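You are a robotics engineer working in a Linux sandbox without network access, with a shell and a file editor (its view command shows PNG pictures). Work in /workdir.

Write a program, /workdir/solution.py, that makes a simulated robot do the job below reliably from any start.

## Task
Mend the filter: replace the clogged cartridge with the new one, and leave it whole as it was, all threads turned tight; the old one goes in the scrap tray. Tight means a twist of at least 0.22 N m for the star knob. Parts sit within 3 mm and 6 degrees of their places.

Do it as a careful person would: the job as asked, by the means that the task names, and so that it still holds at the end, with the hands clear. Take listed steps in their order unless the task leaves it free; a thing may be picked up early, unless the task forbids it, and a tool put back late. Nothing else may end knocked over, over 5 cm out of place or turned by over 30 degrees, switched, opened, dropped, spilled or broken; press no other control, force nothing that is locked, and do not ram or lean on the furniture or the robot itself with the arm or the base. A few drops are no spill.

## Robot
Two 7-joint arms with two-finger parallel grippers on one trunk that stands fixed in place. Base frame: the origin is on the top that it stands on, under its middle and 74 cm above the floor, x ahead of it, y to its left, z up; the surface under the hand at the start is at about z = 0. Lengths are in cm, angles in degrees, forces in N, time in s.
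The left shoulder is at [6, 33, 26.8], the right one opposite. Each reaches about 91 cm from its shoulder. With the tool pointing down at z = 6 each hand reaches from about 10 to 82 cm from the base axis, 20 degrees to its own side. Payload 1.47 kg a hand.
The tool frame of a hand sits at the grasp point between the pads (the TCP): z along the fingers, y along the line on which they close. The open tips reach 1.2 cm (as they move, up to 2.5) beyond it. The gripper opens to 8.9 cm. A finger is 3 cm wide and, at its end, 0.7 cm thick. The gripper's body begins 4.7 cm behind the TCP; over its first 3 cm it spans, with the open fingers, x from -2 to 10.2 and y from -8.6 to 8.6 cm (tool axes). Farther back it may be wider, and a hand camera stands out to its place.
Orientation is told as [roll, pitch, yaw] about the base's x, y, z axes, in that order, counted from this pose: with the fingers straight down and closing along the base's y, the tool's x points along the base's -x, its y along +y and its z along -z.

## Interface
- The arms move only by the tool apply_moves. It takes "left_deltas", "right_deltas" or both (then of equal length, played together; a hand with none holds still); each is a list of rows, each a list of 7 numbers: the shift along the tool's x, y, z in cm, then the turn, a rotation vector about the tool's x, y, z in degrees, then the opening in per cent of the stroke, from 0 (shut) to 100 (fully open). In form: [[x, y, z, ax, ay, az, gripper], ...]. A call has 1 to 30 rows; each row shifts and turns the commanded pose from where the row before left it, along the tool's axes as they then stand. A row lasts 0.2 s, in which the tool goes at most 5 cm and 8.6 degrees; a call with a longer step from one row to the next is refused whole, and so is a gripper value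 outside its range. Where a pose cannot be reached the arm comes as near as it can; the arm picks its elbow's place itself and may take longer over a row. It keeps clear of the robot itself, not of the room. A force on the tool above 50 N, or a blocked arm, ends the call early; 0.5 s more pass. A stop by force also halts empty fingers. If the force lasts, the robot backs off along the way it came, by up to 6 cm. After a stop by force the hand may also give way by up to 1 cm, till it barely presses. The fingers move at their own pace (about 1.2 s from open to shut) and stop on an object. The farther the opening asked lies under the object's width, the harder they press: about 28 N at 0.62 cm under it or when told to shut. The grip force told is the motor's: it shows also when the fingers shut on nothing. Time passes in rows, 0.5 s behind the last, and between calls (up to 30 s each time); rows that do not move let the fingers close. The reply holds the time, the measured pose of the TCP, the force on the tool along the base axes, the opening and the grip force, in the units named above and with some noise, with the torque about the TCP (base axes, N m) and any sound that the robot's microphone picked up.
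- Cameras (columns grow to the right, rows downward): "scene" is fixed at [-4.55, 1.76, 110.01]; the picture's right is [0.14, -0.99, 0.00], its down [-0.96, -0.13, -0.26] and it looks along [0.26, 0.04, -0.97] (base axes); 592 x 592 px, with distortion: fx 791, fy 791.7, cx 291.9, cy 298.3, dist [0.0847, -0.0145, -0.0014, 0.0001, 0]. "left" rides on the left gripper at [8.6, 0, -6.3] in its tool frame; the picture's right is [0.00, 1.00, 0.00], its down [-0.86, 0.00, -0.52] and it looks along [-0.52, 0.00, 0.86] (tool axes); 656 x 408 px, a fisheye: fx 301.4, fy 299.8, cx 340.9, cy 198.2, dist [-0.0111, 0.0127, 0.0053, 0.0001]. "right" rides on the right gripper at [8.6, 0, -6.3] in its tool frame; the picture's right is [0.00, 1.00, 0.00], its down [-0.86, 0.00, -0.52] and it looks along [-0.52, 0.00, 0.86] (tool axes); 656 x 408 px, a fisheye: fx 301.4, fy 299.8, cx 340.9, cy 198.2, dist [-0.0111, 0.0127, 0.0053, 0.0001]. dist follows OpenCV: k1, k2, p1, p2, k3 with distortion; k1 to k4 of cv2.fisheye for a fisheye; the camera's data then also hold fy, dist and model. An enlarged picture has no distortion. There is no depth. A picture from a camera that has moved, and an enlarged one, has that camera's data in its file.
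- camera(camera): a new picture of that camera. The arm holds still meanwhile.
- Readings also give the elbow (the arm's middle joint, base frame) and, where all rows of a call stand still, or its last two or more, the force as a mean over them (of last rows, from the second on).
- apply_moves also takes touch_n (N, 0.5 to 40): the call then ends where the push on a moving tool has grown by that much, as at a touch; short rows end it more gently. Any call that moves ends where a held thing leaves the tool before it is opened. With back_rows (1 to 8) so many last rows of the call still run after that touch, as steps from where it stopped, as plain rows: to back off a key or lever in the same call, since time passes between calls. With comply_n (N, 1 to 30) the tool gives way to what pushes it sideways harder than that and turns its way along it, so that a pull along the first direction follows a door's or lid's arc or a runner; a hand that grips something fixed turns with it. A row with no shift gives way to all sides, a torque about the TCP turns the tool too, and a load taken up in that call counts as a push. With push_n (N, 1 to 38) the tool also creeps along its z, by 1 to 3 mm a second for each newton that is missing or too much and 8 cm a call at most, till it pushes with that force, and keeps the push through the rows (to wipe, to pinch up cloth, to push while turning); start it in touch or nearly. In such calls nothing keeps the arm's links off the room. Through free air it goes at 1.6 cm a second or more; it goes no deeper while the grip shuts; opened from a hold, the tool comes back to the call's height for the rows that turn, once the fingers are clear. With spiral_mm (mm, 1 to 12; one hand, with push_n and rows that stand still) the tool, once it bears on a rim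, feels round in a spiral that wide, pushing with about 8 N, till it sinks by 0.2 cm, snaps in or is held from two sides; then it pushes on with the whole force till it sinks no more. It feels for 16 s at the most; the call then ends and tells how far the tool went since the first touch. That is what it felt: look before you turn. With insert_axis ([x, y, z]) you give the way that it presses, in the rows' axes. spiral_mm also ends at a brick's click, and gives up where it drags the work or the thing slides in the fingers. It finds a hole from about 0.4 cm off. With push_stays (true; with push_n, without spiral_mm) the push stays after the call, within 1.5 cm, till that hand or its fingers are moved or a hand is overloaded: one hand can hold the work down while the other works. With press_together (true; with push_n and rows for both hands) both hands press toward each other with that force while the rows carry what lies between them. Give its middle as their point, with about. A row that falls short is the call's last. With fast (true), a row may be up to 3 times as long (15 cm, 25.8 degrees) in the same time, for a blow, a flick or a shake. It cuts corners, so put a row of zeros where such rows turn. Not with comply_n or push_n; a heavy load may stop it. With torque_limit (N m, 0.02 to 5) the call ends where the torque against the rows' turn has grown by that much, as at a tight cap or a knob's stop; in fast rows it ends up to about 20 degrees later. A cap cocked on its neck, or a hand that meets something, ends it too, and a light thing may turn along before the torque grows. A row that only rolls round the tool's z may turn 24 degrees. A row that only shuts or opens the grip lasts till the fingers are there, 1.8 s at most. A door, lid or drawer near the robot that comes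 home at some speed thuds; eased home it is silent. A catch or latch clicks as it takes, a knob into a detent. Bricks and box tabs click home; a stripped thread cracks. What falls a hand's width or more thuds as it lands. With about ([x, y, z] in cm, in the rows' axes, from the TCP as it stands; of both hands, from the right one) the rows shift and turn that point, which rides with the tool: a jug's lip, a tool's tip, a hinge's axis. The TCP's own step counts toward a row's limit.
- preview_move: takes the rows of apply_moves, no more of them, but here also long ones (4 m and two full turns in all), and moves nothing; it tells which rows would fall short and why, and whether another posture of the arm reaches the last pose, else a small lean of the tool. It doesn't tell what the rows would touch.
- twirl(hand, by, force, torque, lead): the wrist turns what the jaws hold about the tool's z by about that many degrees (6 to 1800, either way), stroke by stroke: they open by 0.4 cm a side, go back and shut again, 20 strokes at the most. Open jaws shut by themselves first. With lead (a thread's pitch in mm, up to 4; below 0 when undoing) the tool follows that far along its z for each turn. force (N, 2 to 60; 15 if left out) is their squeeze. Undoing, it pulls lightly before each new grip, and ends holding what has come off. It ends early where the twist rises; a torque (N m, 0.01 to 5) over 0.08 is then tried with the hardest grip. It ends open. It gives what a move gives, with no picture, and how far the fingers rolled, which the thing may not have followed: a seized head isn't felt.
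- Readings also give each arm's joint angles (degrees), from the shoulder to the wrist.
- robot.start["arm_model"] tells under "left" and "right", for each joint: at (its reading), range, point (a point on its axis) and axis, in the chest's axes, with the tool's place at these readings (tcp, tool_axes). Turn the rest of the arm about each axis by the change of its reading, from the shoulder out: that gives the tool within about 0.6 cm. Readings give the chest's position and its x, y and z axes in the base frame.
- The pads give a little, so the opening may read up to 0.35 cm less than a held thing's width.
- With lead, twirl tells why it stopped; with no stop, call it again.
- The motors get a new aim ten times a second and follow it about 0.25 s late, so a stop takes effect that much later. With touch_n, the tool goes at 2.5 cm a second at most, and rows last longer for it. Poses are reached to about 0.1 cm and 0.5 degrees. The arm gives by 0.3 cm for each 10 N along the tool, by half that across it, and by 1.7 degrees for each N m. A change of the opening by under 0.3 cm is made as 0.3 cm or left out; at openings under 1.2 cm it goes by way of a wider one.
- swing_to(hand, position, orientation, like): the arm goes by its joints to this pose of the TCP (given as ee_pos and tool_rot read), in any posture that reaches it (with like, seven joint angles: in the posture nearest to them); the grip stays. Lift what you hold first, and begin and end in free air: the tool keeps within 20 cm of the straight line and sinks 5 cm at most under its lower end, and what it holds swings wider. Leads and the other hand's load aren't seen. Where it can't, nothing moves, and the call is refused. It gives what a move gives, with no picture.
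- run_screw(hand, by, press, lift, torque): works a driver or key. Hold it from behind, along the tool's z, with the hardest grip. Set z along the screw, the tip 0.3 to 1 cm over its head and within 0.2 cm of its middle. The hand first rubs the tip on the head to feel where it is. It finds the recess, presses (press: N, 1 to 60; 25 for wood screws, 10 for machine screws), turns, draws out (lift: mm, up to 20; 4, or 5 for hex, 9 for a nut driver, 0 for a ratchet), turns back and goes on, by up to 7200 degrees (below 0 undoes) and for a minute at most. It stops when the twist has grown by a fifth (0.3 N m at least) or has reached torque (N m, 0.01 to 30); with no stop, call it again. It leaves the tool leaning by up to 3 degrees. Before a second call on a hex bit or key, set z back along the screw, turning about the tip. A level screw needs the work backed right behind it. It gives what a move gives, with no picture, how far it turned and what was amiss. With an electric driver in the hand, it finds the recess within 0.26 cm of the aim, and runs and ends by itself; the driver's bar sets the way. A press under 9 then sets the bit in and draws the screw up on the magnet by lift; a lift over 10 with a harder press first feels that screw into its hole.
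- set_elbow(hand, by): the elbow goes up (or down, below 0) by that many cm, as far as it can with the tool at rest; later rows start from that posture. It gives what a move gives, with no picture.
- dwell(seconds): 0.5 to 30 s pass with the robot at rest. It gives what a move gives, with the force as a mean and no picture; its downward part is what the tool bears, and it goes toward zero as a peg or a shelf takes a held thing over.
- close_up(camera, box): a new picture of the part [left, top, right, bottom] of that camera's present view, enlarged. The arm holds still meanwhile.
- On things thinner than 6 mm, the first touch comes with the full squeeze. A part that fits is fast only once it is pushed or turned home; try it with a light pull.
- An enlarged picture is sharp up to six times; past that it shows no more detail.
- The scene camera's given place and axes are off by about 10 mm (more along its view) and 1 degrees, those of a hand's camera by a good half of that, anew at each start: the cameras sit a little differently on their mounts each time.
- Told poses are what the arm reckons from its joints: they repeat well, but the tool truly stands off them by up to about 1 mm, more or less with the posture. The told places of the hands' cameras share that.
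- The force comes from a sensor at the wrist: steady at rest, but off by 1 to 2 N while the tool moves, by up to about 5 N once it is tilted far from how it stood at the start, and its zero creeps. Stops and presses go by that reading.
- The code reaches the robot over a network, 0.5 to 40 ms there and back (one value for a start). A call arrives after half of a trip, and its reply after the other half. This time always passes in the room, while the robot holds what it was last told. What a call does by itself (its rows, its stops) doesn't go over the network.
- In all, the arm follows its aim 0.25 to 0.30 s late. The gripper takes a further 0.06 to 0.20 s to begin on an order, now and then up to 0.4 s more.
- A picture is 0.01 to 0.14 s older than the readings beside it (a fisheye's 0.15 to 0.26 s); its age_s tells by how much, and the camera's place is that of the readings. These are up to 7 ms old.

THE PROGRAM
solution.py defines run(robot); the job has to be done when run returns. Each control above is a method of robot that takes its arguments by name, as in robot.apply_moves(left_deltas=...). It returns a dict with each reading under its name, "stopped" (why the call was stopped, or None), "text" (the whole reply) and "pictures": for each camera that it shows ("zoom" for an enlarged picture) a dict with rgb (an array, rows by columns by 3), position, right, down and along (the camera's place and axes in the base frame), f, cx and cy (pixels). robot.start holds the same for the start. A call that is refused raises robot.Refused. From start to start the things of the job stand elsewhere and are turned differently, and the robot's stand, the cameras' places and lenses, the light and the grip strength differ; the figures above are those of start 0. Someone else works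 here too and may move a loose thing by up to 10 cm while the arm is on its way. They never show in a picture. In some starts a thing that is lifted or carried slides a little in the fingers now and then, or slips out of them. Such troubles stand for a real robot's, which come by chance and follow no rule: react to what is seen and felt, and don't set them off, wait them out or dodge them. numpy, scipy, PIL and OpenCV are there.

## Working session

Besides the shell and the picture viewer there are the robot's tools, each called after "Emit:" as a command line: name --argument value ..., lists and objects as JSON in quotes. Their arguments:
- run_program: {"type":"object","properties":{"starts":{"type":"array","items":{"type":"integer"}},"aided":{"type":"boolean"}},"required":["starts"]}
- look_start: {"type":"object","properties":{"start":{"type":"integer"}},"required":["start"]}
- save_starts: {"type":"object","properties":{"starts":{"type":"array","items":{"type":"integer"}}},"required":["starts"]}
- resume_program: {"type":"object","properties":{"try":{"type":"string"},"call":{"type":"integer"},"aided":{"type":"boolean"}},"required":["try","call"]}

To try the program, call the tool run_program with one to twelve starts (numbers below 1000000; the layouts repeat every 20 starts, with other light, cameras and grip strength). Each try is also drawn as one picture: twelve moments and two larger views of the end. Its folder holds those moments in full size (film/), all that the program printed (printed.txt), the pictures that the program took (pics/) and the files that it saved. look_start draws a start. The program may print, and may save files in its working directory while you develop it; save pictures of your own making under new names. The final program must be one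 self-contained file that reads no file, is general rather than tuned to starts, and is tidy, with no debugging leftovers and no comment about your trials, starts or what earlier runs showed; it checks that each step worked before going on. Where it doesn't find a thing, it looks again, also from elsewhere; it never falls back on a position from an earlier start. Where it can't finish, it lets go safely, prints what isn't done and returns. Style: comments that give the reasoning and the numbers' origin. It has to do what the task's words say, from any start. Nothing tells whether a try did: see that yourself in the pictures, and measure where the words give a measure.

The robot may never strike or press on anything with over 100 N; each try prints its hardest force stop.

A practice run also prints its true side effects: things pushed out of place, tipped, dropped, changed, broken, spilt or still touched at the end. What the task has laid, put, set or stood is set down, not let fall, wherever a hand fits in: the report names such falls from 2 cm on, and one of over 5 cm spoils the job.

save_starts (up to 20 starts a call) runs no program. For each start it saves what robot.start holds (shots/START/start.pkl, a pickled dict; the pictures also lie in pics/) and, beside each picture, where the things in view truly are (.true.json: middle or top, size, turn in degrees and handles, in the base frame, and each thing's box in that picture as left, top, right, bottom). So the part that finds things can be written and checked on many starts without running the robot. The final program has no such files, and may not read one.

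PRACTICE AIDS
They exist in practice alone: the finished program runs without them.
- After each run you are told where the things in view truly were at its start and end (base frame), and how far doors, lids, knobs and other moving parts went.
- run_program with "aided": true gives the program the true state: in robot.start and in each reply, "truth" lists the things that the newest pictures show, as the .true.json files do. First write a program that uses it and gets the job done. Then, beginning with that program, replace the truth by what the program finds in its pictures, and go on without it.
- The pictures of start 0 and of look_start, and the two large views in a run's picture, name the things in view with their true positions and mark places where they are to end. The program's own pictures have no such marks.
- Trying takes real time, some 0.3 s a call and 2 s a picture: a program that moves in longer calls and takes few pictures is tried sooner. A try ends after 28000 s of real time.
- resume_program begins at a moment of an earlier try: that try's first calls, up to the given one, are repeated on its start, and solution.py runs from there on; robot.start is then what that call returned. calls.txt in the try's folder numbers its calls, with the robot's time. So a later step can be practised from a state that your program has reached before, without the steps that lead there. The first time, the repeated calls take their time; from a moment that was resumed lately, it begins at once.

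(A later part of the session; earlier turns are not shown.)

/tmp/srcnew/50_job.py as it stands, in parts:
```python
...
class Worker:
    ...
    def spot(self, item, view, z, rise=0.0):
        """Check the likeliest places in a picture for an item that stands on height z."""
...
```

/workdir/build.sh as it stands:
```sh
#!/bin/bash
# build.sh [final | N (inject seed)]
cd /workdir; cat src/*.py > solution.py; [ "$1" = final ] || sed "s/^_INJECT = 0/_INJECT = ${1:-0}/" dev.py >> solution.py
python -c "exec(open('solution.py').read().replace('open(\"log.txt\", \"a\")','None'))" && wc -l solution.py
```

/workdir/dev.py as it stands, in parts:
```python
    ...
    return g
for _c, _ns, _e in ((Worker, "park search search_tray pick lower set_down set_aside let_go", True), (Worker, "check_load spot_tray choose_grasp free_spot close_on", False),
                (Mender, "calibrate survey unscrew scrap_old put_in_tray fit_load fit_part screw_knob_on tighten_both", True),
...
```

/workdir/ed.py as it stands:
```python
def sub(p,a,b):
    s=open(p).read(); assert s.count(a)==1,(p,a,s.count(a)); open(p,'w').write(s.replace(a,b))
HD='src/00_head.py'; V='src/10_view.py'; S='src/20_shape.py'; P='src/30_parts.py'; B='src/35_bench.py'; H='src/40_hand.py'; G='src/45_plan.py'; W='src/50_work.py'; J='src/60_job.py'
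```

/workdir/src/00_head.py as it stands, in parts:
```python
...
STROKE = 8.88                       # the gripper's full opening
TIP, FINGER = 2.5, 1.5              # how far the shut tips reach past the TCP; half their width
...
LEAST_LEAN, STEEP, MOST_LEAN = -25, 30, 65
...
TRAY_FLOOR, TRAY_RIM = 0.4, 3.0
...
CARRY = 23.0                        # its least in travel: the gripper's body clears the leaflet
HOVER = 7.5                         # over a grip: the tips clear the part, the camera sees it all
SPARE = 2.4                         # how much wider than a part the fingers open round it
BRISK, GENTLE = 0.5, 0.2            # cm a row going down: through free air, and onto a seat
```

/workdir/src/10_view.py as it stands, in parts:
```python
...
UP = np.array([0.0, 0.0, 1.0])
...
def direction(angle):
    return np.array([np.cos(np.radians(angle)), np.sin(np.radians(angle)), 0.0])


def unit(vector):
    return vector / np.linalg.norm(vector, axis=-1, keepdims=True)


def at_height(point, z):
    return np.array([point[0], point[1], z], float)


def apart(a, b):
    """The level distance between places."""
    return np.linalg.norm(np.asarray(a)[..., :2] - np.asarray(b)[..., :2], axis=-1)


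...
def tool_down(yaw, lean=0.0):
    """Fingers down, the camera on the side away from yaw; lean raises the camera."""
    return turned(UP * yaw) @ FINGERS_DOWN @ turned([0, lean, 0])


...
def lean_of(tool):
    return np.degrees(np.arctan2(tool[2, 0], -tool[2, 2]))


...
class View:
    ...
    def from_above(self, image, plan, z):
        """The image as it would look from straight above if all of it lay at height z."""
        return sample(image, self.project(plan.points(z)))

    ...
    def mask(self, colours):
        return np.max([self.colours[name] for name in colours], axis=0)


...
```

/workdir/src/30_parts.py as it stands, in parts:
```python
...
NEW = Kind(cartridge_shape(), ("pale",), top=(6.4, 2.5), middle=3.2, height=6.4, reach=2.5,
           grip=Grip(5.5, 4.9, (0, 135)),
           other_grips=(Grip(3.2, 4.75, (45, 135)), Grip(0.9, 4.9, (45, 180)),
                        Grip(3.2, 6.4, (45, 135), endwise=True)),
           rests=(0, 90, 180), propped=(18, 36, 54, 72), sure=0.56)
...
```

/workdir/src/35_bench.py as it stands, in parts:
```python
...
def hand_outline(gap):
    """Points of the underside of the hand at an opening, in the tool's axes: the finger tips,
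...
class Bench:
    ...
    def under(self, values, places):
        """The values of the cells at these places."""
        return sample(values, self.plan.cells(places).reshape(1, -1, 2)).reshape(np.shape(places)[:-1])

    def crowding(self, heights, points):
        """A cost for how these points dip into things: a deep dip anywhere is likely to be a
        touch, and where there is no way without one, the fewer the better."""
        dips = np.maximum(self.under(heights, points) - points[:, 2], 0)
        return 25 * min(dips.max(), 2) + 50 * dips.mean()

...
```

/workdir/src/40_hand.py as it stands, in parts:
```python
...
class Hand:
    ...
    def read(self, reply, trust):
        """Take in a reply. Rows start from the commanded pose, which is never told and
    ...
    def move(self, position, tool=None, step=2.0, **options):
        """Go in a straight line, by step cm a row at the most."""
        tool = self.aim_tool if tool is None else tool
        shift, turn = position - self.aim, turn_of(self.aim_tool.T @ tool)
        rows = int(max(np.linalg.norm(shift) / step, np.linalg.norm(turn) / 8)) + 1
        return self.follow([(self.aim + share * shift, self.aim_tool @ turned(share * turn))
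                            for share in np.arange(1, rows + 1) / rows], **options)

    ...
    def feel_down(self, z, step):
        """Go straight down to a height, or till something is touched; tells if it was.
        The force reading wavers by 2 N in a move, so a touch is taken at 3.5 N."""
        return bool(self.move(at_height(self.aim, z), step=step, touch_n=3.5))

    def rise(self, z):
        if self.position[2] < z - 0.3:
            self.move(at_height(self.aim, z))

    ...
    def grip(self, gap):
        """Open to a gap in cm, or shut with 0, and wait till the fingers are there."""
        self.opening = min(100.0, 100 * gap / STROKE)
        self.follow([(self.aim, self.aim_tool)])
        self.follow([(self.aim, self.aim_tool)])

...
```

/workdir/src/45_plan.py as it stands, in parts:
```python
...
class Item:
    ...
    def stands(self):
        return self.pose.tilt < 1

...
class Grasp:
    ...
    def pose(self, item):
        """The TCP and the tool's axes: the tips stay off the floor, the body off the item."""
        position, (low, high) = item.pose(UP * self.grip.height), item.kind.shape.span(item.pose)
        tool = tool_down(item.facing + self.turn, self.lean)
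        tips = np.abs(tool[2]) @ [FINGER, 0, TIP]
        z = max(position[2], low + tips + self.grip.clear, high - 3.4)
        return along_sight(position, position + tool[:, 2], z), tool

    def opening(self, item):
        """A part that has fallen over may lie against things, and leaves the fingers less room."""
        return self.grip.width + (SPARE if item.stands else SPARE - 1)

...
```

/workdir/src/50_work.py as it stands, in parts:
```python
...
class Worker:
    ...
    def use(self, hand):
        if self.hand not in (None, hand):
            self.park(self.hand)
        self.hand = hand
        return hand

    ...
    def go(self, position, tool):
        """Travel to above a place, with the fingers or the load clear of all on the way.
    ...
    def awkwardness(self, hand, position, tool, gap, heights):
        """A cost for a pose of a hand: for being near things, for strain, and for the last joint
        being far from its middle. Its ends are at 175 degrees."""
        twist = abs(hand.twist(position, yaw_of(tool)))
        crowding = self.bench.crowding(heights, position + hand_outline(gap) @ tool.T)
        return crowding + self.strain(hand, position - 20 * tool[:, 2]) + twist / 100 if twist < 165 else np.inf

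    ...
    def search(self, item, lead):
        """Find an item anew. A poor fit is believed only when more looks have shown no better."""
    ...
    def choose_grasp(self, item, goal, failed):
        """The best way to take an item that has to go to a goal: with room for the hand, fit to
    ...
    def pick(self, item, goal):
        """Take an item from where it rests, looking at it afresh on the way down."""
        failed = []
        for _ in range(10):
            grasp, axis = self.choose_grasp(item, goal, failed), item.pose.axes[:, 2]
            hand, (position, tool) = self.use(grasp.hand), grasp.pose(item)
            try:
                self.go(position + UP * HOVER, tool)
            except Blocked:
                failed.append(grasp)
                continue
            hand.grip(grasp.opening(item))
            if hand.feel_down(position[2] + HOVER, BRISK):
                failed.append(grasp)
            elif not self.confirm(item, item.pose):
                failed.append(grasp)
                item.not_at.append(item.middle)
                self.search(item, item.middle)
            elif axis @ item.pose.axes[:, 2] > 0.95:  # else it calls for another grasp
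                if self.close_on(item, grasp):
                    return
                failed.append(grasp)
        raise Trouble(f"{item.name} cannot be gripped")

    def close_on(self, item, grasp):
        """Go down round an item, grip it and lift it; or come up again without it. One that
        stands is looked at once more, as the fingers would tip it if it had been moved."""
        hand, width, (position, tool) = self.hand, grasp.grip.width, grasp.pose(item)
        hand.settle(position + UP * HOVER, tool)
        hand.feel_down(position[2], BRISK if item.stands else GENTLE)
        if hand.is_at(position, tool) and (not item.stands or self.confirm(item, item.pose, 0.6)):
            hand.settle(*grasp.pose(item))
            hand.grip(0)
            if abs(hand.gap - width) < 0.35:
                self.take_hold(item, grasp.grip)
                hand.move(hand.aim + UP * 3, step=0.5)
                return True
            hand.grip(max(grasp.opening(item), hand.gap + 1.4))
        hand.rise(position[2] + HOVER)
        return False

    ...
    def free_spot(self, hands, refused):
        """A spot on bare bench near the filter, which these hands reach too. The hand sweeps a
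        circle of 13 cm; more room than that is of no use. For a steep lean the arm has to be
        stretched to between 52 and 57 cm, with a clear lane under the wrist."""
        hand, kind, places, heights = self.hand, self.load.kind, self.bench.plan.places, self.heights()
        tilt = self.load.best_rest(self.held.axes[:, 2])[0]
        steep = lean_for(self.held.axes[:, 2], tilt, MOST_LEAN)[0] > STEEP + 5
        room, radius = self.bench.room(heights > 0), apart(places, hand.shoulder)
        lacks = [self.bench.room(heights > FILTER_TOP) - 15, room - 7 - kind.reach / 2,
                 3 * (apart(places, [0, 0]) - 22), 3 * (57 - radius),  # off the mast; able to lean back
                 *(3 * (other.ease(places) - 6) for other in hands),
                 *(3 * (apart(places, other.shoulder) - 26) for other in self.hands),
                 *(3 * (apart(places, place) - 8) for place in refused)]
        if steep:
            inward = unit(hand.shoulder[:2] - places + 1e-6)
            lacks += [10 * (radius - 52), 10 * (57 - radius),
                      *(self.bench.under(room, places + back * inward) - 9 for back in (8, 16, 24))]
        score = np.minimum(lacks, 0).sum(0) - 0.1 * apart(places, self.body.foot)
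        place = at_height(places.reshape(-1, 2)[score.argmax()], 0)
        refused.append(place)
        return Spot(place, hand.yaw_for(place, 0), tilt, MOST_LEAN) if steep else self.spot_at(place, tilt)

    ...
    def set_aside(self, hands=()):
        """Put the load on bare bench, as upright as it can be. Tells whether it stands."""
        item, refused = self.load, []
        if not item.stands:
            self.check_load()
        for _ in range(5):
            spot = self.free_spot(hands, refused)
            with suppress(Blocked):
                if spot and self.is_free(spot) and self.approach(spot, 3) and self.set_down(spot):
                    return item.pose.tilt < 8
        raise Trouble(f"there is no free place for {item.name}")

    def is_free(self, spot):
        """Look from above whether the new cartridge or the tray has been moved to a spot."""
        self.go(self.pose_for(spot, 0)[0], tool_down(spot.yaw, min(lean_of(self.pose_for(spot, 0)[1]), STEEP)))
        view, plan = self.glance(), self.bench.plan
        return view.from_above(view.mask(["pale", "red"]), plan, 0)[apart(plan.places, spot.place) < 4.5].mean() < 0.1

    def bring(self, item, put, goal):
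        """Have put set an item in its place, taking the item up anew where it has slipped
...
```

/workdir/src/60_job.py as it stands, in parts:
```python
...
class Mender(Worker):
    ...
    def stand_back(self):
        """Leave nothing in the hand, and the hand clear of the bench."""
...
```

View /workdir/v/a.png

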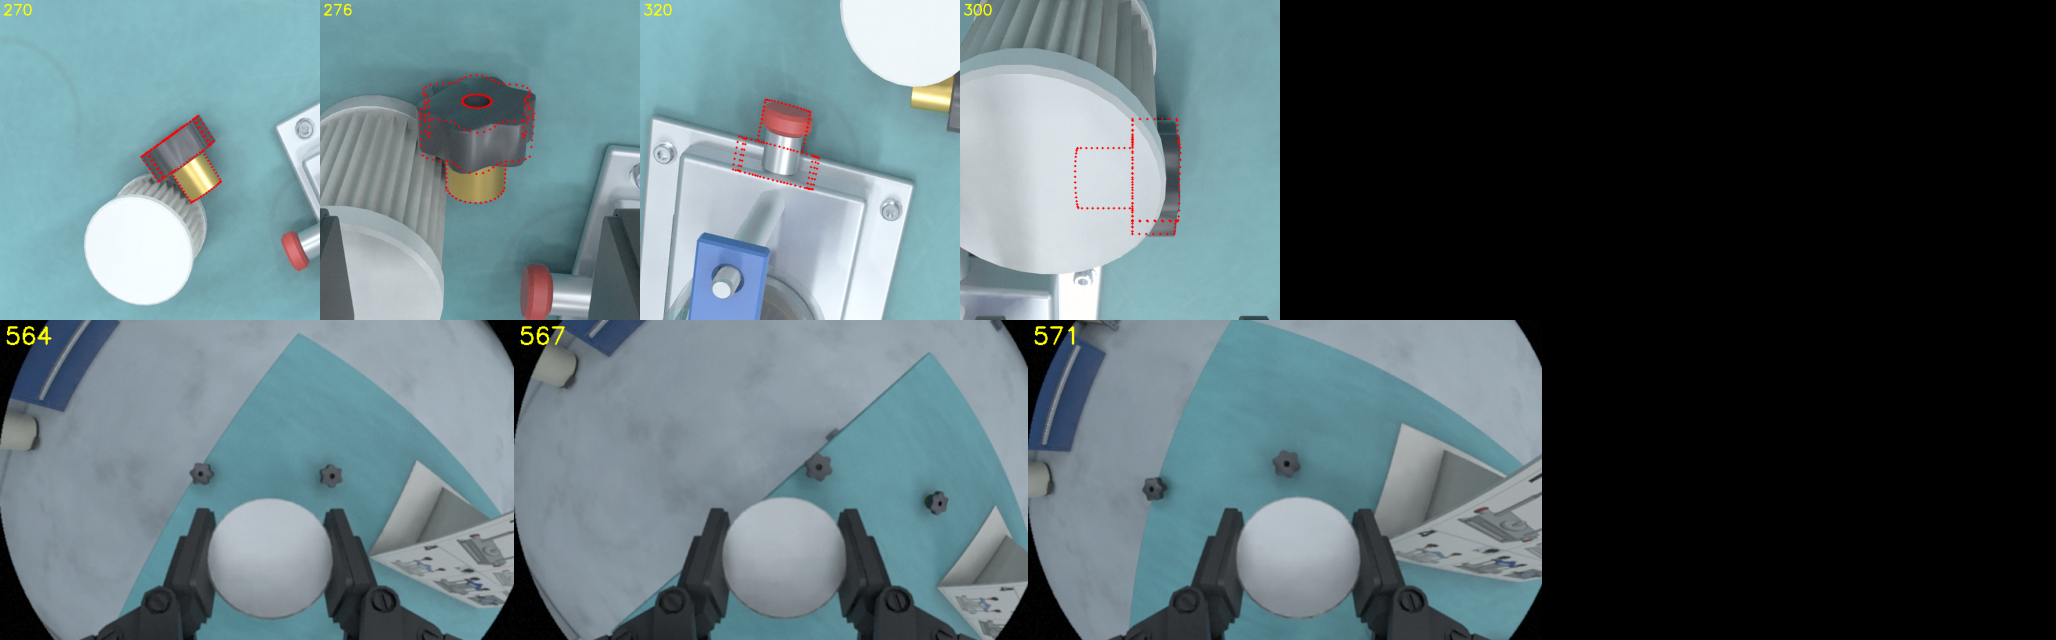

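```bash
cd /workdir && python - <<'E'
from ed import *
sub(W,'''        return view.from_above(view.mask(["pale", "red"]), plan, 0)[apart(plan.places, spot.place) < 4.5].mean() < 0.1
''','''        taken = view.from_above(view.mask(["red"] if self.load.kind is NEW else ["red", "pale"]), plan, 0)
        return taken[apart(plan.places, spot.place) < 4.5].mean() < 0.1
''')
sub(W,'''room - 7 - kind.reach / 2,
''','''room - 7 - kind.reach / 2, 20 * (room - 3.5 - kind.reach),
''')
sub(W,'''        """Put the load on bare bench, as upright as it can be. Tells whether it stands."""''',
'''        """Put the load on bare bench, as upright as it can be. Tells whether it can stay there:
        the few spots fit for standing a part up are kept free."""''')
sub(W,"return item.pose.tilt < 8\n","return item.stands and spot.most_lean == STEEP\n")
sub(W,'''        failed = []
        for _ in range(10):
            grasp, axis = self.choose_grasp(item, goal, failed), item.pose.axes[:, 2]
            hand, (position, tool) = self.use(grasp.hand), grasp.pose(item)
''','''        failed, nudges = [], 0
        for _ in range(14):
            grasp, axis = self.choose_grasp(item, goal, failed), item.pose.axes[:, 2]
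            hand, (position, tool) = self.use(grasp.hand), grasp.pose(item)
            if nudges < 3 and self.is_hemmed_in(item, grasp, len(failed)):
                failed, nudges = [], nudges + 1
                with suppress(Blocked):
                    self.nudge(item)
                continue
''')
sub(W,'''    def close_on(''','''    def is_hemmed_in(self, item, grasp, failures):
        """Whether even the best grasp leaves the hand no room. A part that stands is pushed
        only as a last resort, and never off its seat."""
        if item.stands:
            return failures >= 4 and item.pose.foot[2] < 1
        position, tool = grasp.pose(item)
        outline = position + hand_outline(grasp.opening(item)) @ tool.T
        return failures >= 3 or self.bench.crowding(self.heights(without=item), outline) > 30

    def nudge(self, item):
        """Push an item out into the open with the shut fingers, and find it anew. They go
        down beside it, on a side where there is room for them, and for it on the other."""
        hand, heights = self.hand, self.heights(without=item)
        points, room = item.pose(item.kind.shape.edges[::5, 0]), self.bench.room(heights > TRAY_FLOOR)
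        centre, low = points.mean(0), points[:, 2].min()

        def stroke(bearing, turn, lean):
            way, tool = direction(bearing), tool_down(bearing + turn, lean)
            behind = ((centre - points) @ way).max() + np.abs(way @ tool) @ [FINGER, 0.9, 2] + 0.4
            return at_height(centre - behind * way, low + 1.1) - TIP * tool[:, 2], tool, way * (NUDGE + 1)

        def cost(push):
            start, tool, shift = push
            swept = np.concatenate([points + share * shift for share in (0.3, 0.6, 1)])
            return (sum(self.awkwardness(hand, start + share * shift, tool, 0, heights) for share in (0, 0.5, 1))
                    + self.bench.crowding(heights, swept) + abs(lean_of(tool)) / 5
                    - 3 * min(self.bench.under(room, centre + shift), 8))

        pushes = product(range(0, 360, 15), range(0, 360, 90), (0, LEAST_LEAN, STEEP))
        start, tool, shift = min((stroke(*push) for push in pushes), key=cost)
        self.go(start + UP * HOVER, tool)
        hand.grip(0)
        if not hand.feel_down(start[2] + HOVER, BRISK) and not hand.feel_down(start[2], GENTLE):
            hand.move(start + shift, step=GENTLE, touch_n=5)
            hand.move(hand.aim - unit(shift))
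        hand.rise(CARRY)
        hand.grip(STROKE)
        self.search(item, centre + shift)

    def close_on(''')
sub(HD,'''BRISK, GENTLE''','''NUDGE = 6.0                         # how far a part is pushed that lies too near something
BRISK, GENTLE''')
E
sed -i 's/park search search_tray pick/park nudge search search_tray pick/' dev.py; sed -i 's/|search\\(|fit_fallen/|nudge\\(|search\\(|fit_fallen/' rc; sed -i 's/PRINT|search/PRINT|nudge\\(|search/' ev
cat > r1.py <<'E'
def body(m,H,robot):
    k=m.knobs[1]; m.search(k,np.array([31.,20.5,23])); m.bring(k,m.set_aside,m.body.foot); m.stand_back()
E
python mkres.py 032_start13 263 r1.py
```

```text
(no output)
```

Emit:
resume_program --try "032_start13" --call 263 --aided true

```text
start 13: the program crashed; ended at 2070 s after 525 calls; force stops 0; side effects: none; picture: runs/033_start13/film.png
truly, at the start (base frame, cm): cartridge middle [33.2, 26.9, 3.2], turned 146.0 degrees; filter cover middle [29.0, 12.0, 7.7], turned -90.0 degrees; star knob middle [29.0, 18.2, 12.0], turned -90.0 degrees; star knob middle [29.0, 5.8, 12.0], turned -90.0 degrees; clogged cartridge middle [29.0, 12.0, 6.2], turned -90.0 degrees; scrap tray top [19.7, -14.3, 0.4], turned -96.0 degrees; leaflet middle [53.5, 4.2, 13.3], turned -94.0 degrees
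truly, at the end (base frame, cm): cartridge middle [33.2, 27.7, 3.2], turned 147.0 degrees; star knob middle [35.2, 24.5, 1.6], turned -84.0 degrees; white strainer block middle [25.5, -80.5, 0.7], turned -90.0 degrees
Traceback (most recent call last):
  File "solution.py", line 1811, in run
    try: _run(_Robot(robot))
         ~~~~^^^^^^^^^^^^^^^
  File "solution.py", line 1832, in _run
    body(m,H,robot)
    ~~~~^^^^^^^^^^^
  File "solution.py", line 1836, in body
    k=m.knobs[1]; m.search(k,np.array([31.,20.5,23])); m.bring(k,m.set_aside,m.body.foot); m.stand_back()
                                                       ~~~~~~~^^^^^^^^^^^^^^^^^^^^^^^^^^^
  File "solution.py", line 1392, in bring
    self.pick(item, goal)
    ~~~~~~~~~^^^^^^^^^^^^
  File "solution.py", line 1768, in g
    _dump(self); return f(self, *a, **k)
                        ~^^^^^^^^^^^^^^^
  File "solution.py", line 1738, in g
    try: r = f(*a, **k)
             ~^^^^^^^^^
  File "solution.py", line 1189, in pick
    raise Trouble(f"{item.name} cannot be gripped")
<run_path>.Trouble: the second knob cannot be gripped
```

```bash
cd /workdir && ./tl 033_start13 263 900 40 "elbow|ff|fit_fallen| fl " ; grep "#27[0-9] " runs/033_start13/log.txt | grep -c nudge
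```

```text
#270 pick(second, [28.95, 11.91, 0.0])
#270 cg (left h2.8 turn 180 lean 15) 
#270 nudge(second)
#275 fd(11.05, 0.50) -> False [32.36, 23.84, 11.07] gap 0.0
#276 fd(3.55, 0.20) -> True [32.35, 23.85, 8.86] gap 0.0
#279 search(second, [42.02, 26.4, 1.69])
#285 cg (left h2.8 turn 180 lean 0) 
#285 nudge(second)
#289 fd(11.12, 0.50) -> False [32.39, 23.74, 11.22] gap 0.0
#290 fd(3.62, 0.20) -> True [32.43, 23.75, 8.74] gap 0.0
#293 search(second, [42.09, 26.33, 1.73])
#299 cg (left h2.8 turn 180 lean 0) 
#299 nudge(second)
#303 fd(11.16, 0.50) -> False [32.43, 23.76, 11.08] gap 0.0
#304 fd(3.66, 0.20) -> True [32.52, 23.71, 8.71] gap 0.0
#307 search(second, [42.12, 26.34, 1.78])
#313 cg (left h2.8 turn 180 lean 0) 
#317 fd(10.10, 0.50) -> False [36.55, 24.61, 10.02] gap 4.84
#324 fd(2.62, 0.20) -> True [36.56, 24.68, 8.76] gap 4.84
#325 close False 
#325 cg (left h2.8 turn 180 lean 15) 
#330 fd(10.42, 0.50) -> False [36.11, 24.62, 10.3] gap 4.84
#337 fd(2.92, 0.20) -> True [36.18, 24.57, 9.03] gap 4.88
#338 close False 
#338 cg (left h1.5 turn 270 lean -15) 
#344 fd(10.42, 0.50) -> False [35.24, 24.94, 10.4] gap 4.36
#346 search(second, [35.74, 24.56, 1.74])
#391 cg (left h2.8 turn 0 lean 30) 
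#397 fd(10.61, 0.50) -> False [37.4, 24.87, 10.57] gap 4.84
#401 fd(2.93, 0.20) -> True [37.37, 24.78, 8.27] gap 4.84
#402 close False 
#402 cg (left h1.5 turn 270 lean -25) 
#409 fd(10.41, 0.50) -> False [35.17, 25.27, 10.41] gap 4.36
#411 search(second, [35.73, 24.63, 1.59])
#477 cg (left h2.8 turn 0 lean 15) 
#484 fd(10.32, 0.50) -> False [36.77, 24.57, 10.12] gap 4.84
#490 fd(2.77, 0.20) -> True [36.82, 24.75, 8.56] gap 4.84
#491 close False 
#491 cg (left h1.5 turn 270 lean 0) 
#498 fd(9.97, 0.50) -> False [35.2, 24.57, 9.96] gap 4.36
1
```

```bash
cd /workdir && python - <<'E'
from ed import *
s=open(W).read()
a=s.index("    def nudge("); b=s.index("    def close_on(")
s=s[:a]+'''    def make_room(self, item):
        """Take away a part that stands in the way of a fallen one, or else push that one out."""
        for other in self.items:
            if (other.must_stand and other.stands and not item.stands and other.pose.foot[2] == 0
                    and apart(other.middle, item.middle) < other.kind.reach + item.kind.reach + 3):
                return self.bring(other, self.set_aside, other.middle)
        with suppress(Blocked):
            self.nudge(item)

    def nudge(self, item):
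        """Push an item out into the open with the shut fingers, and find it anew. They go
        down beside it, on a side where there is room for them, and for it on the other."""
        hand, heights = self.hand, self.heights(without=item)
        points, room = item.pose(item.kind.shape.edges[::5, 0]), self.bench.room(heights > TRAY_FLOOR)
        centre, low = points.mean(0), points[:, 2].min()

        def stroke(bearing, aside, turn, lean):
            way, tool = direction(bearing), tool_down(bearing + turn, lean)
            behind = ((centre - points) @ way).max() + np.abs(way @ tool) @ [FINGER, 0.9, 2] + 0.4
            tips = at_height(centre - behind * way + aside * direction(bearing + 90), low + 1.1)
            return tips - TIP * tool[:, 2], tool, way * (NUDGE + 1), abs(aside) + abs(lean) / 10

        def cost(push):
            start, tool, shift, oddness = push
            swept = np.concatenate([points + share * shift for share in (0.4, 0.7, 1)])
            return (3 * self.awkwardness(hand, start, tool, 0, heights)
                    + self.awkwardness(hand, start + shift, tool, 0, heights) + self.bench.crowding(heights, swept)
                    + 2 * oddness - 3 * min(self.bench.under(room, centre + shift), 8))

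        pushes = sorted((stroke(*push) for push in product(
            range(0, 360, 20), (0, -1.3, 1.3), range(0, 360, 90), (0, LEAST_LEAN, STEEP))), key=cost)
        hand.grip(0)
        for _ in range(3):
            start, tool, shift, _ = pushes[0]
            self.go(start + UP * HOVER, tool)
            if not hand.feel_down(start[2] + HOVER, BRISK) and not hand.feel_down(start[2], GENTLE):
                hand.move(start + shift, step=GENTLE, touch_n=5)
                hand.move(hand.aim - unit(shift))
                break
            pushes = [push for push in pushes if apart(push[0], start) > 2]
        hand.rise(CARRY)
        hand.grip(STROKE)
        self.search(item, centre)

'''+s[b:]
open(W,'w').write(s)
sub(W,'''                with suppress(Blocked):
                    self.nudge(item)
                continue''','''                self.make_room(item)
                continue''')
E
cat > r1.py <<'E'
def body(m,H,robot):
    k=m.knobs[1]; m.search(k,np.array([31.,20.5,23])); m.nudge(k); m.bring(k,m.set_aside,m.body.foot); m.stand_back()
E
python mkres.py 032_start13 263 r1.py
```

```text
(no output)
```

Emit:
resume_program --try "032_start13" --call 263 --aided true

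```text
start 13: the program ran to its end; ended at 1060 s after 147 calls; force stops 0; side effects: none; picture: runs/034_start13/film.png
truly, at the start (base frame, cm): cartridge middle [33.2, 26.9, 3.2], turned 146.0 degrees; filter cover middle [29.0, 12.0, 7.7], turned -90.0 degrees; star knob middle [29.0, 18.2, 12.0], turned -90.0 degrees; star knob middle [29.0, 5.8, 12.0], turned -90.0 degrees; clogged cartridge middle [29.0, 12.0, 6.2], turned -90.0 degrees; scrap tray top [19.7, -14.3, 0.4], turned -96.0 degrees; leaflet middle [53.5, 4.2, 13.3], turned -94.0 degrees
truly, at the end (base frame, cm): cartridge middle [31.1, 40.0, 3.2], turned 148.0 degrees; filter cover middle [29.0, 12.0, 7.7], turned -90.0 degrees; star knob middle [36.1, 28.0, 1.5], turned -144.0 degrees; star knob middle [57.0, 46.0, 1.5], turned 121.0 degrees; clogged cartridge middle [29.0, 12.0, 6.2], turned -90.0 degrees; scrap tray top [19.7, -14.3, 0.4], turned -96.0 degrees; white strainer block middle [25.5, -80.5, 0.7], turned -90.0 degrees
```

```bash
cd /workdir && ./tl 034_start13 263 320 40 "elbow| fl | fs|fit_standing|fit_held|check_load" ; ./build.sh 3
```

```text
#270 ff[35.0, 24.8, 3.0] (P[33.69, 24.41, 1.75] tilt 90.4 spin 6, 0.80) TRUE star k off [-0.02, 0.07, 0.14] tilt 90
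#270 nudge(second)
#275 fd(11.10, 0.50) -> False [34.59, 20.84, 10.96] gap 0.0
#277 fd(3.60, 0.20) -> False [34.58, 20.88, 3.44] gap 0.0
#283 search(second, [35.26, 24.58, 1.74])
#289 ff[37.4, 29.6, 3.0] (P[36.15, 28.39, 1.57] tilt 89.4 spin 50, 0.84) TRUE star k off [-0.08, 0.03, -0.02] tilt 90
#289 pick(second, [28.95, 11.91, 0.0])
#289 cg (left h2.8 turn 180 lean -25) 
#289 pick(new, [33.12, 27.13, 3.2])
#289 cg (left h5.5 turn 200 lean 0) 
#293 fd(13.00, 0.50) -> False [33.15, 27.09, 12.95] gap 7.28
#297 fd(5.50, 0.50) -> False [32.74, 28.46, 5.49] gap 7.28
#306 close True 
#306 set_aside()
#306 free ([31.0, 40.0, 0.0] yaw -164 tilt 0 most 30) 
#313 fh 0.79 
#315 fd(8.45, 0.50) -> False [31.06, 39.91, 8.3] gap 4.91
#315 set_down(S([31.0, 40.0, 0.0] yaw -164 tilt 0 most 30))
#317 fh 0.82 
#317 lower(S([31.0, 40.0, 0.0] yaw -164 tilt 0 most 30), 2.00)
#319 fd(4.88, 0.20) -> True [31.04, 39.91, 5.5] gap 4.91
1827 solution.py
```

Emit:
run_program --starts '[1,14,15,16,17,19]' --aided true

```text
start 1: the program ran to its end; ended at 1892 s after 767 calls; force stops 0; side effects: none; picture: runs/035_start1/film.png
truly, at the start (base frame, cm): cartridge middle [23.1, -16.8, 3.2], turned 68.0 degrees; filter cover middle [53.0, -6.0, 7.7], turned 0.0 degrees; star knob middle [46.8, -6.0, 12.0], turned 0.0 degrees; star knob middle [59.2, -6.0, 12.0], turned 0.0 degrees; clogged cartridge middle [53.0, -6.0, 6.2], turned 0.0 degrees; scrap tray top [73.2, -16.0, 0.4], turned -26.0 degrees; leaflet middle [59.2, 23.1, 13.3], turned 18.0 degrees
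truly, at the end (base frame, cm): cartridge middle [53.0, -6.0, 6.2], turned -23.0 degrees; filter cover middle [53.0, -6.0, 7.7], turned 0.0 degrees; star knob middle [46.8, -6.0, 12.0], turned 153.0 degrees; star knob middle [59.2, -6.0, 12.0], turned -103.0 degrees; clogged cartridge middle [70.0, -16.1, 3.6], turned -4.0 degrees; scrap tray top [73.2, -16.0, 0.4], turned -26.0 degrees

start 14: the program ran to its end; ended at 2398 s after 1029 calls; force stops 0; side effects: none; picture: runs/035_start14/film.png
truly, at the start (base frame, cm): cartridge middle [22.5, 25.5, 3.2], turned 36.0 degrees; filter cover middle [29.0, 2.0, 7.7], turned -90.0 degrees; star knob middle [29.0, 8.2, 12.0], turned -90.0 degrees; star knob middle [29.0, -4.2, 12.0], turned -90.0 degrees; clogged cartridge middle [29.0, 2.0, 6.2], turned -90.0 degrees; scrap tray top [26.6, -24.1, 0.4], turned -85.0 degrees; leaflet middle [50.3, -1.3, 13.3], turned -86.0 degrees; scrap tray middle [26.6, -24.1, 1.5], turned -85.0 degrees
truly, at the end (base frame, cm): cartridge middle [29.0, 2.0, 6.2], turned 55.0 degrees; filter cover middle [29.1, 2.0, 7.7], turned -90.0 degrees; star knob middle [29.0, 8.2, 12.0], turned 80.0 degrees; star knob middle [29.0, -4.2, 12.0], turned 60.0 degrees; clogged cartridge middle [25.9, -24.1, 2.9], turned -87.0 degrees; scrap tray top [26.6, -24.2, 0.4], turned -85.0 degrees

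start 15: the program ran to its end; ended at 4054 s after 1723 calls; force stops 0; side effects: rinse knob0 on the floor; picture: runs/035_start15/film.png
truly, at the start (base frame, cm): cartridge middle [17.6, 15.5, 3.2], turned 103.0 degrees; filter cover middle [29.0, 7.0, 7.7], turned -90.0 degrees; star knob middle [29.0, 13.2, 12.0], turned -90.0 degrees; star knob middle [29.0, 0.8, 12.0], turned -90.0 degrees; clogged cartridge middle [29.0, 7.0, 6.2], turned -90.0 degrees; scrap tray top [25.0, -12.7, 0.4], turned -91.0 degrees; leaflet middle [57.5, -2.6, 13.3], turned -98.0 degrees; scrap tray middle [25.0, -12.7, 1.5], turned -91.0 degrees
truly, at the end (base frame, cm): cartridge middle [32.0, 35.9, 3.2], turned -154.0 degrees; filter cover middle [29.0, 7.0, 7.7], turned -90.0 degrees; star knob middle [-17.1, 88.0, -72.5], turned -103.0 degrees; clogged cartridge middle [29.0, 7.0, 6.2], turned -90.0 degrees; white strainer block middle [25.5, -85.5, 0.7], turned -90.0 degrees
Stopped: the first knob cannot be gripped. Not done: take the first knob off; take the second knob off; take the cover off; put the clogged cartridge in the tray; seat the new cartridge; put the cover on; screw the second knob on; screw the first knob on; turn both knobs tight.

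start 16: the program ran to its end; ended at 2007 s after 761 calls; force stops 0; side effects: none; picture: runs/035_start16/film.png
truly, at the start (base frame, cm): cartridge middle [33.1, 22.2, 3.2], turned 134.0 degrees; filter cover middle [29.0, 2.0, 7.7], turned -90.0 degrees; star knob middle [29.0, 8.2, 12.0], turned -90.0 degrees; star knob middle [29.0, -4.2, 12.0], turned -90.0 degrees; clogged cartridge middle [29.0, 2.0, 6.2], turned -90.0 degrees; scrap tray top [26.7, -27.1, 0.4], turned -50.0 degrees; leaflet middle [60.9, 11.3, 13.3], turned -90.0 degrees
truly, at the end (base frame, cm): cartridge middle [29.0, 2.0, 6.2], turned -96.0 degrees; filter cover middle [29.0, 2.0, 7.7], turned -90.0 degrees; star knob middle [29.0, 8.2, 12.0], turned 13.0 degrees; star knob middle [29.0, -4.2, 12.0], turned -120.0 degrees; clogged cartridge middle [27.1, -28.0, 3.6], turned -133.0 degrees; scrap tray top [26.7, -27.1, 0.4], turned -50.0 degrees

start 17: the program ran to its end; ended at 4386 s after 1830 calls; force stops 0; side effects: rinse knob0 on the floor; picture: runs/035_start17/film.png
truly, at the start (base frame, cm): cartridge middle [30.0, 29.1, 3.2], turned 19.0 degrees; filter cover middle [24.0, -3.0, 7.7], turned -90.0 degrees; star knob middle [24.0, 3.2, 12.0], turned -90.0 degrees; star knob middle [24.0, -9.2, 12.0], turned -90.0 degrees; clogged cartridge middle [24.0, -3.0, 6.2], turned -90.0 degrees; scrap tray top [29.5, -31.1, 0.4], turned -111.0 degrees; leaflet middle [46.4, 3.8, 13.3], turned -85.0 degrees; scrap tray middle [29.5, -31.1, 1.5], turned -111.0 degrees
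truly, at the end (base frame, cm): cartridge middle [24.0, -3.0, 6.2], turned 107.0 degrees; filter cover middle [24.0, -3.0, 7.7], turned 90.0 degrees; star knob middle [146.6, -117.3, -72.5], turned 44.0 degrees; star knob middle [22.5, 13.3, 1.5], turned -108.0 degrees; clogged cartridge middle [29.2, -30.0, 3.6], turned -146.0 degrees; scrap tray top [29.5, -31.1, 0.4], turned -111.0 degrees
Stopped: the second knob cannot be gripped. Not done: screw the second knob on; screw the first knob on; turn both knobs tight.

start 19: the program ran to its end; ended at 1574 s after 534 calls; force stops 0; side effects: none; picture: runs/035_start19/film.png
truly, at the start (base frame, cm): cartridge middle [22.4, 25.1, 3.2], turned -44.0 degrees; filter cover middle [29.0, 2.0, 7.7], turned -90.0 degrees; star knob middle [29.0, 8.2, 12.0], turned -90.0 degrees; star knob middle [29.0, -4.2, 12.0], turned -90.0 degrees; clogged cartridge middle [29.0, 2.0, 6.2], turned -90.0 degrees; scrap tray top [29.0, -21.8, 0.4], turned -83.0 degrees; leaflet middle [55.8, 3.4, 13.3], turned -97.0 degrees; scrap tray middle [29.0, -21.8, 1.5], turned -83.0 degrees
truly, at the end (base frame, cm): cartridge middle [29.0, 2.0, 6.2], turned -112.0 degrees; filter cover middle [29.0, 2.0, 7.7], turned -90.0 degrees; star knob middle [29.0, 8.2, 12.0], turned 38.0 degrees; clogged cartridge middle [29.0, -21.8, 3.6], turned -122.0 degrees; scrap tray top [29.0, -21.8, 0.4], turned -83.0 degrees
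```

```bash
cd /workdir && ./rc 035_start15 1,300 125 | awk '/INJECT/{f=1} f' | head -24; echo; ./rc 035_start17 1,400 125 | awk '/INJECT the (first|second)/{f=1} f' | grep -v " fl "| head -36
```

```text
#136 INJECT the first knob
#136 SOUND heard: thud, thud, thud, thud
#138 search(first, [33.24, 19.15, 23.04])
#144 fl (P[17.43, 16.08, 0.54] tilt 178.3 spin -28, 0.57) TRUE cartri off [-0.14, 0.6, -4.16] tilt 0
#144 ff[0, 10.80] -> (P[17.43, 16.08, 0.54] tilt 178.3 spin -28, 0.57) TRUE cartri off [-0.14, 0.6, -4.16] tilt 0
#146 fl (P[12.74, 45.13, 1.75] tilt 90.4 spin 40, 0.45) TRUE cartri off [-3.71, 30.59, -1.46] tilt 0
#146 ff[0] -> (P[12.74, 45.13, 1.75] tilt 90.4 spin 40, 0.45) TRUE cartri off [-3.71, 30.59, -1.46] tilt 0
#148 fl (P[31.31, 7.51, 2.63] tilt 87.3 spin 122, 0.44) TRUE clogge off [1.52, 1.78, -3.5] tilt 0
#148 ff[0, 2.40, 10.80] -> (P[31.31, 7.51, 2.63] tilt 87.3 spin 122, 0.44) TRUE clogge off [1.52, 1.78, -3.5] tilt 0
#154 fl (P[19.23, 13.85, 0.08] tilt 79.2 spin 103, 0.53) TRUE cartri off [1.3, -0.22, -2.83] tilt 0
#154 ff[0] -> (P[19.23, 13.85, 0.08] tilt 79.2 spin 103, 0.53) TRUE cartri off [1.3, -0.22, -2.83] tilt 0
#156 fl (P[29.38, 17.4, 2.07] tilt 71.5 spin -90, 0.58) TRUE clogge off [0.39, 8.98, -3.65] tilt 0
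#156 ff[0] -> (P[29.38, 17.4, 2.07] tilt 71.5 spin -90, 0.58) TRUE clogge off [0.39, 8.98, -3.65] tilt 0
#158 fl (P[30.2, 8.53, 5.08] tilt 92.7 spin 1, 0.62) TRUE clogge off [2.7, 1.55, -1.2] tilt 0
#158 ff[0, 2.40, 10.80] -> (P[30.2, 8.53, 5.08] tilt 92.7 spin 1, 0.62) TRUE clogge off [2.7, 1.55, -1.2] tilt 0
#165 fl (P[45.1, 46.88, 5.09] tilt 89.7 spin -35, 0.47) TRUE cartri off [28.73, 30.52, 1.9] tilt 0
#165 ff[0] -> (P[45.1, 46.88, 5.09] tilt 89.7 spin -35, 0.47) TRUE cartri off [28.73, 30.52, 1.9] tilt 0
#167 fl (P[28.94, 15.72, 0.65] tilt 62.5 spin -48, 0.49) TRUE filter off [0.82, 7.72, -6.36] tilt 0
#167 ff[0, 10.80] -> (P[28.94, 15.72, 0.65] tilt 62.5 spin -48, 0.49) TRUE filter off [0.82, 7.72, -6.36] tilt 0
#169 fl (P[56.04, 12.21, 0.28] tilt 90.1 spin -99, 0.68) TRUE leafle off [-1.69, 13.33, -13.02] tilt 0
#169 ff[0] -> (P[56.04, 12.21, 0.28] tilt 90.1 spin -99, 0.68) TRUE leafle off [-1.69, 13.33, -13.02] tilt 0
#174 fl (P[17.91, 13.49, 0.45] tilt 62.4 spin 59, 0.58) TRUE cartri off [0.99, -0.87, -2.06] tilt 0
#174 ff[0, 10.80] -> (P[17.91, 13.49, 0.45] tilt 62.4 spin 59, 0.58) TRUE cartri off [0.99, -0.87, -2.06] tilt 0
#176 fl (P[20.43, 37.76, 5.74] tilt 90.1 spin 32, 0.47) TRUE cartri off [4.1, 23.05, 2.54] tilt 0

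#558 INJECT the second knob
#560 search(second, [45.91, -32.04, 13.46])
#567 ff[0] -> (P[45.64, -39.27, 3.09] tilt 179.0 spin 14, 0.85) TRUE star k off [-0.09, 0.02, 0.09] tilt 180
#567 cg G(right h0.6 turn 120 lean -25) 
#588 STOP apply_moves stopped in row 7 (right hand): the held thing left the tool
#588 !! close_on Slipped 
#588 !! pick Slipped 
#590 search(second, [45.97, -40.03, 7.05])
#597 ff[0] -> (P[45.75, -39.86, 3.28] tilt 179.8 spin -38, 0.86) TRUE star k off [0.05, 0.04, 0.28] tilt 180
#597 cg G(right h0.6 turn 180 lean -25) 
#615 close True 
#617 free ([59.0, -53.0, 0.0] yaw 159 tilt 90 most 65) 
#636 STOP apply_moves stopped in row 13 (right hand): the arm was blocked (hand on something outside)
#638 set_down -> False 
#638 free ([60.0, -45.0, 0.0] yaw 167 tilt 90 most 65) 
#650 STOP apply_moves stopped in row 18 (right hand): the held thing left the tool
#650 SOUND heard: thud
#651 SOUND heard: thud, thud, thud, thud
#652 search(second, [57.33, -44.36, 14.26])
#659 ff[0] -> (P[23.38, -52.61, 0.45] tilt 90.8 spin -78, 0.42) TRUE clogge off [-5.5, -24.08, -3.17] tilt 0
#661 ff[0] -> (P[57.78, -62.51, 3.19] tilt 64.3 spin -91, 0.48) TRUE clogge off [28.56, -33.86, 0.24] tilt 0
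#663 ff[0] -> (P[52.27, -62.59, 3.02] tilt 64.2 spin -90, 0.47) TRUE clogge off [23.07, -33.94, 0.07] tilt 0
#669 ff[0] -> (P[54.92, -68.08, -5.69] tilt 54.0 spin -89, 0.51) TRUE clogge off [25.74, -39.29, -8.41] tilt 0
#671 ff[0] -> (P[55.96, -67.99, -5.55] tilt 54.1 spin -90, 0.50) TRUE clogge off [26.76, -39.21, -8.27] tilt 0
#673 ff[0] -> (P[47.98, -68.03, -5.59] tilt 53.6 spin -91, 0.48) TRUE clogge off [18.76, -39.24, -8.3] tilt 0
#680 ff[0] -> (P[66.45, -11.83, 1.73] tilt 90.8 spin 162, 0.47) TRUE clogge off [35.82, 18.62, -1.9] tilt 0
#682 ff[0] -> (P[60.85, -61.42, 3.66] tilt 69.4 spin -90, 0.42) TRUE clogge off [31.64, -32.82, 0.59] tilt 0
#684 ff[0] -> (P[52.5, -9.17, 1.6] tilt 73.7 spin 9, 0.32) TRUE cartri off [29.93, -5.94, -4.18] tilt 0
#691 ff[0] -> (P[31.83, -41.85, 0.08] tilt 48.8 spin 75, 0.44) TRUE scrap off [2.62, -9.66, -0.43] tilt 0
#693 ff[0] -> (P[18.25, -47.45, -2.61] tilt 90.1 spin 146, 0.58) TRUE scrap off [-12.5, -15.52, -4.11] tilt 0
#695 ff[0] -> (P[50.46, -59.91, 0.36] tilt 32.6 spin -91, 0.42) TRUE scrap off [20.95, -29.62, 0.13] tilt 0
#701 ff[0] -> (P[55.78, -43.9, -2.03] tilt 90.6 spin 43, 0.53) TRUE scrap off [27.37, -11.77, -3.54] tilt 0
#703 ff[0] -> (P[31.65, -38.6, 1.51] tilt 60.3 spin -19, 0.50) TRUE scrap off [3.38, -7.92, 0.76] tilt 0
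#705 ff[0] -> (P[37.67, -26.86, 3.72] tilt 178.0 spin 8, 0.46) TRUE clogge off [8.5, 3.1, -1.38] tilt 0
#712 ff[0] -> (P[42.55, -12.71, 2.19] tilt 97.4 spin -175, 0.57) TRUE cartri off [17.06, -9.83, -4.2] tilt 0
#714 ff[0, 2.40, 10.80] -> (P[23.88, -4.56, 2.18] tilt 26.1 spin -45, 0.52) TRUE cartri off [0.35, -2.02, -2.67] tilt 0
```

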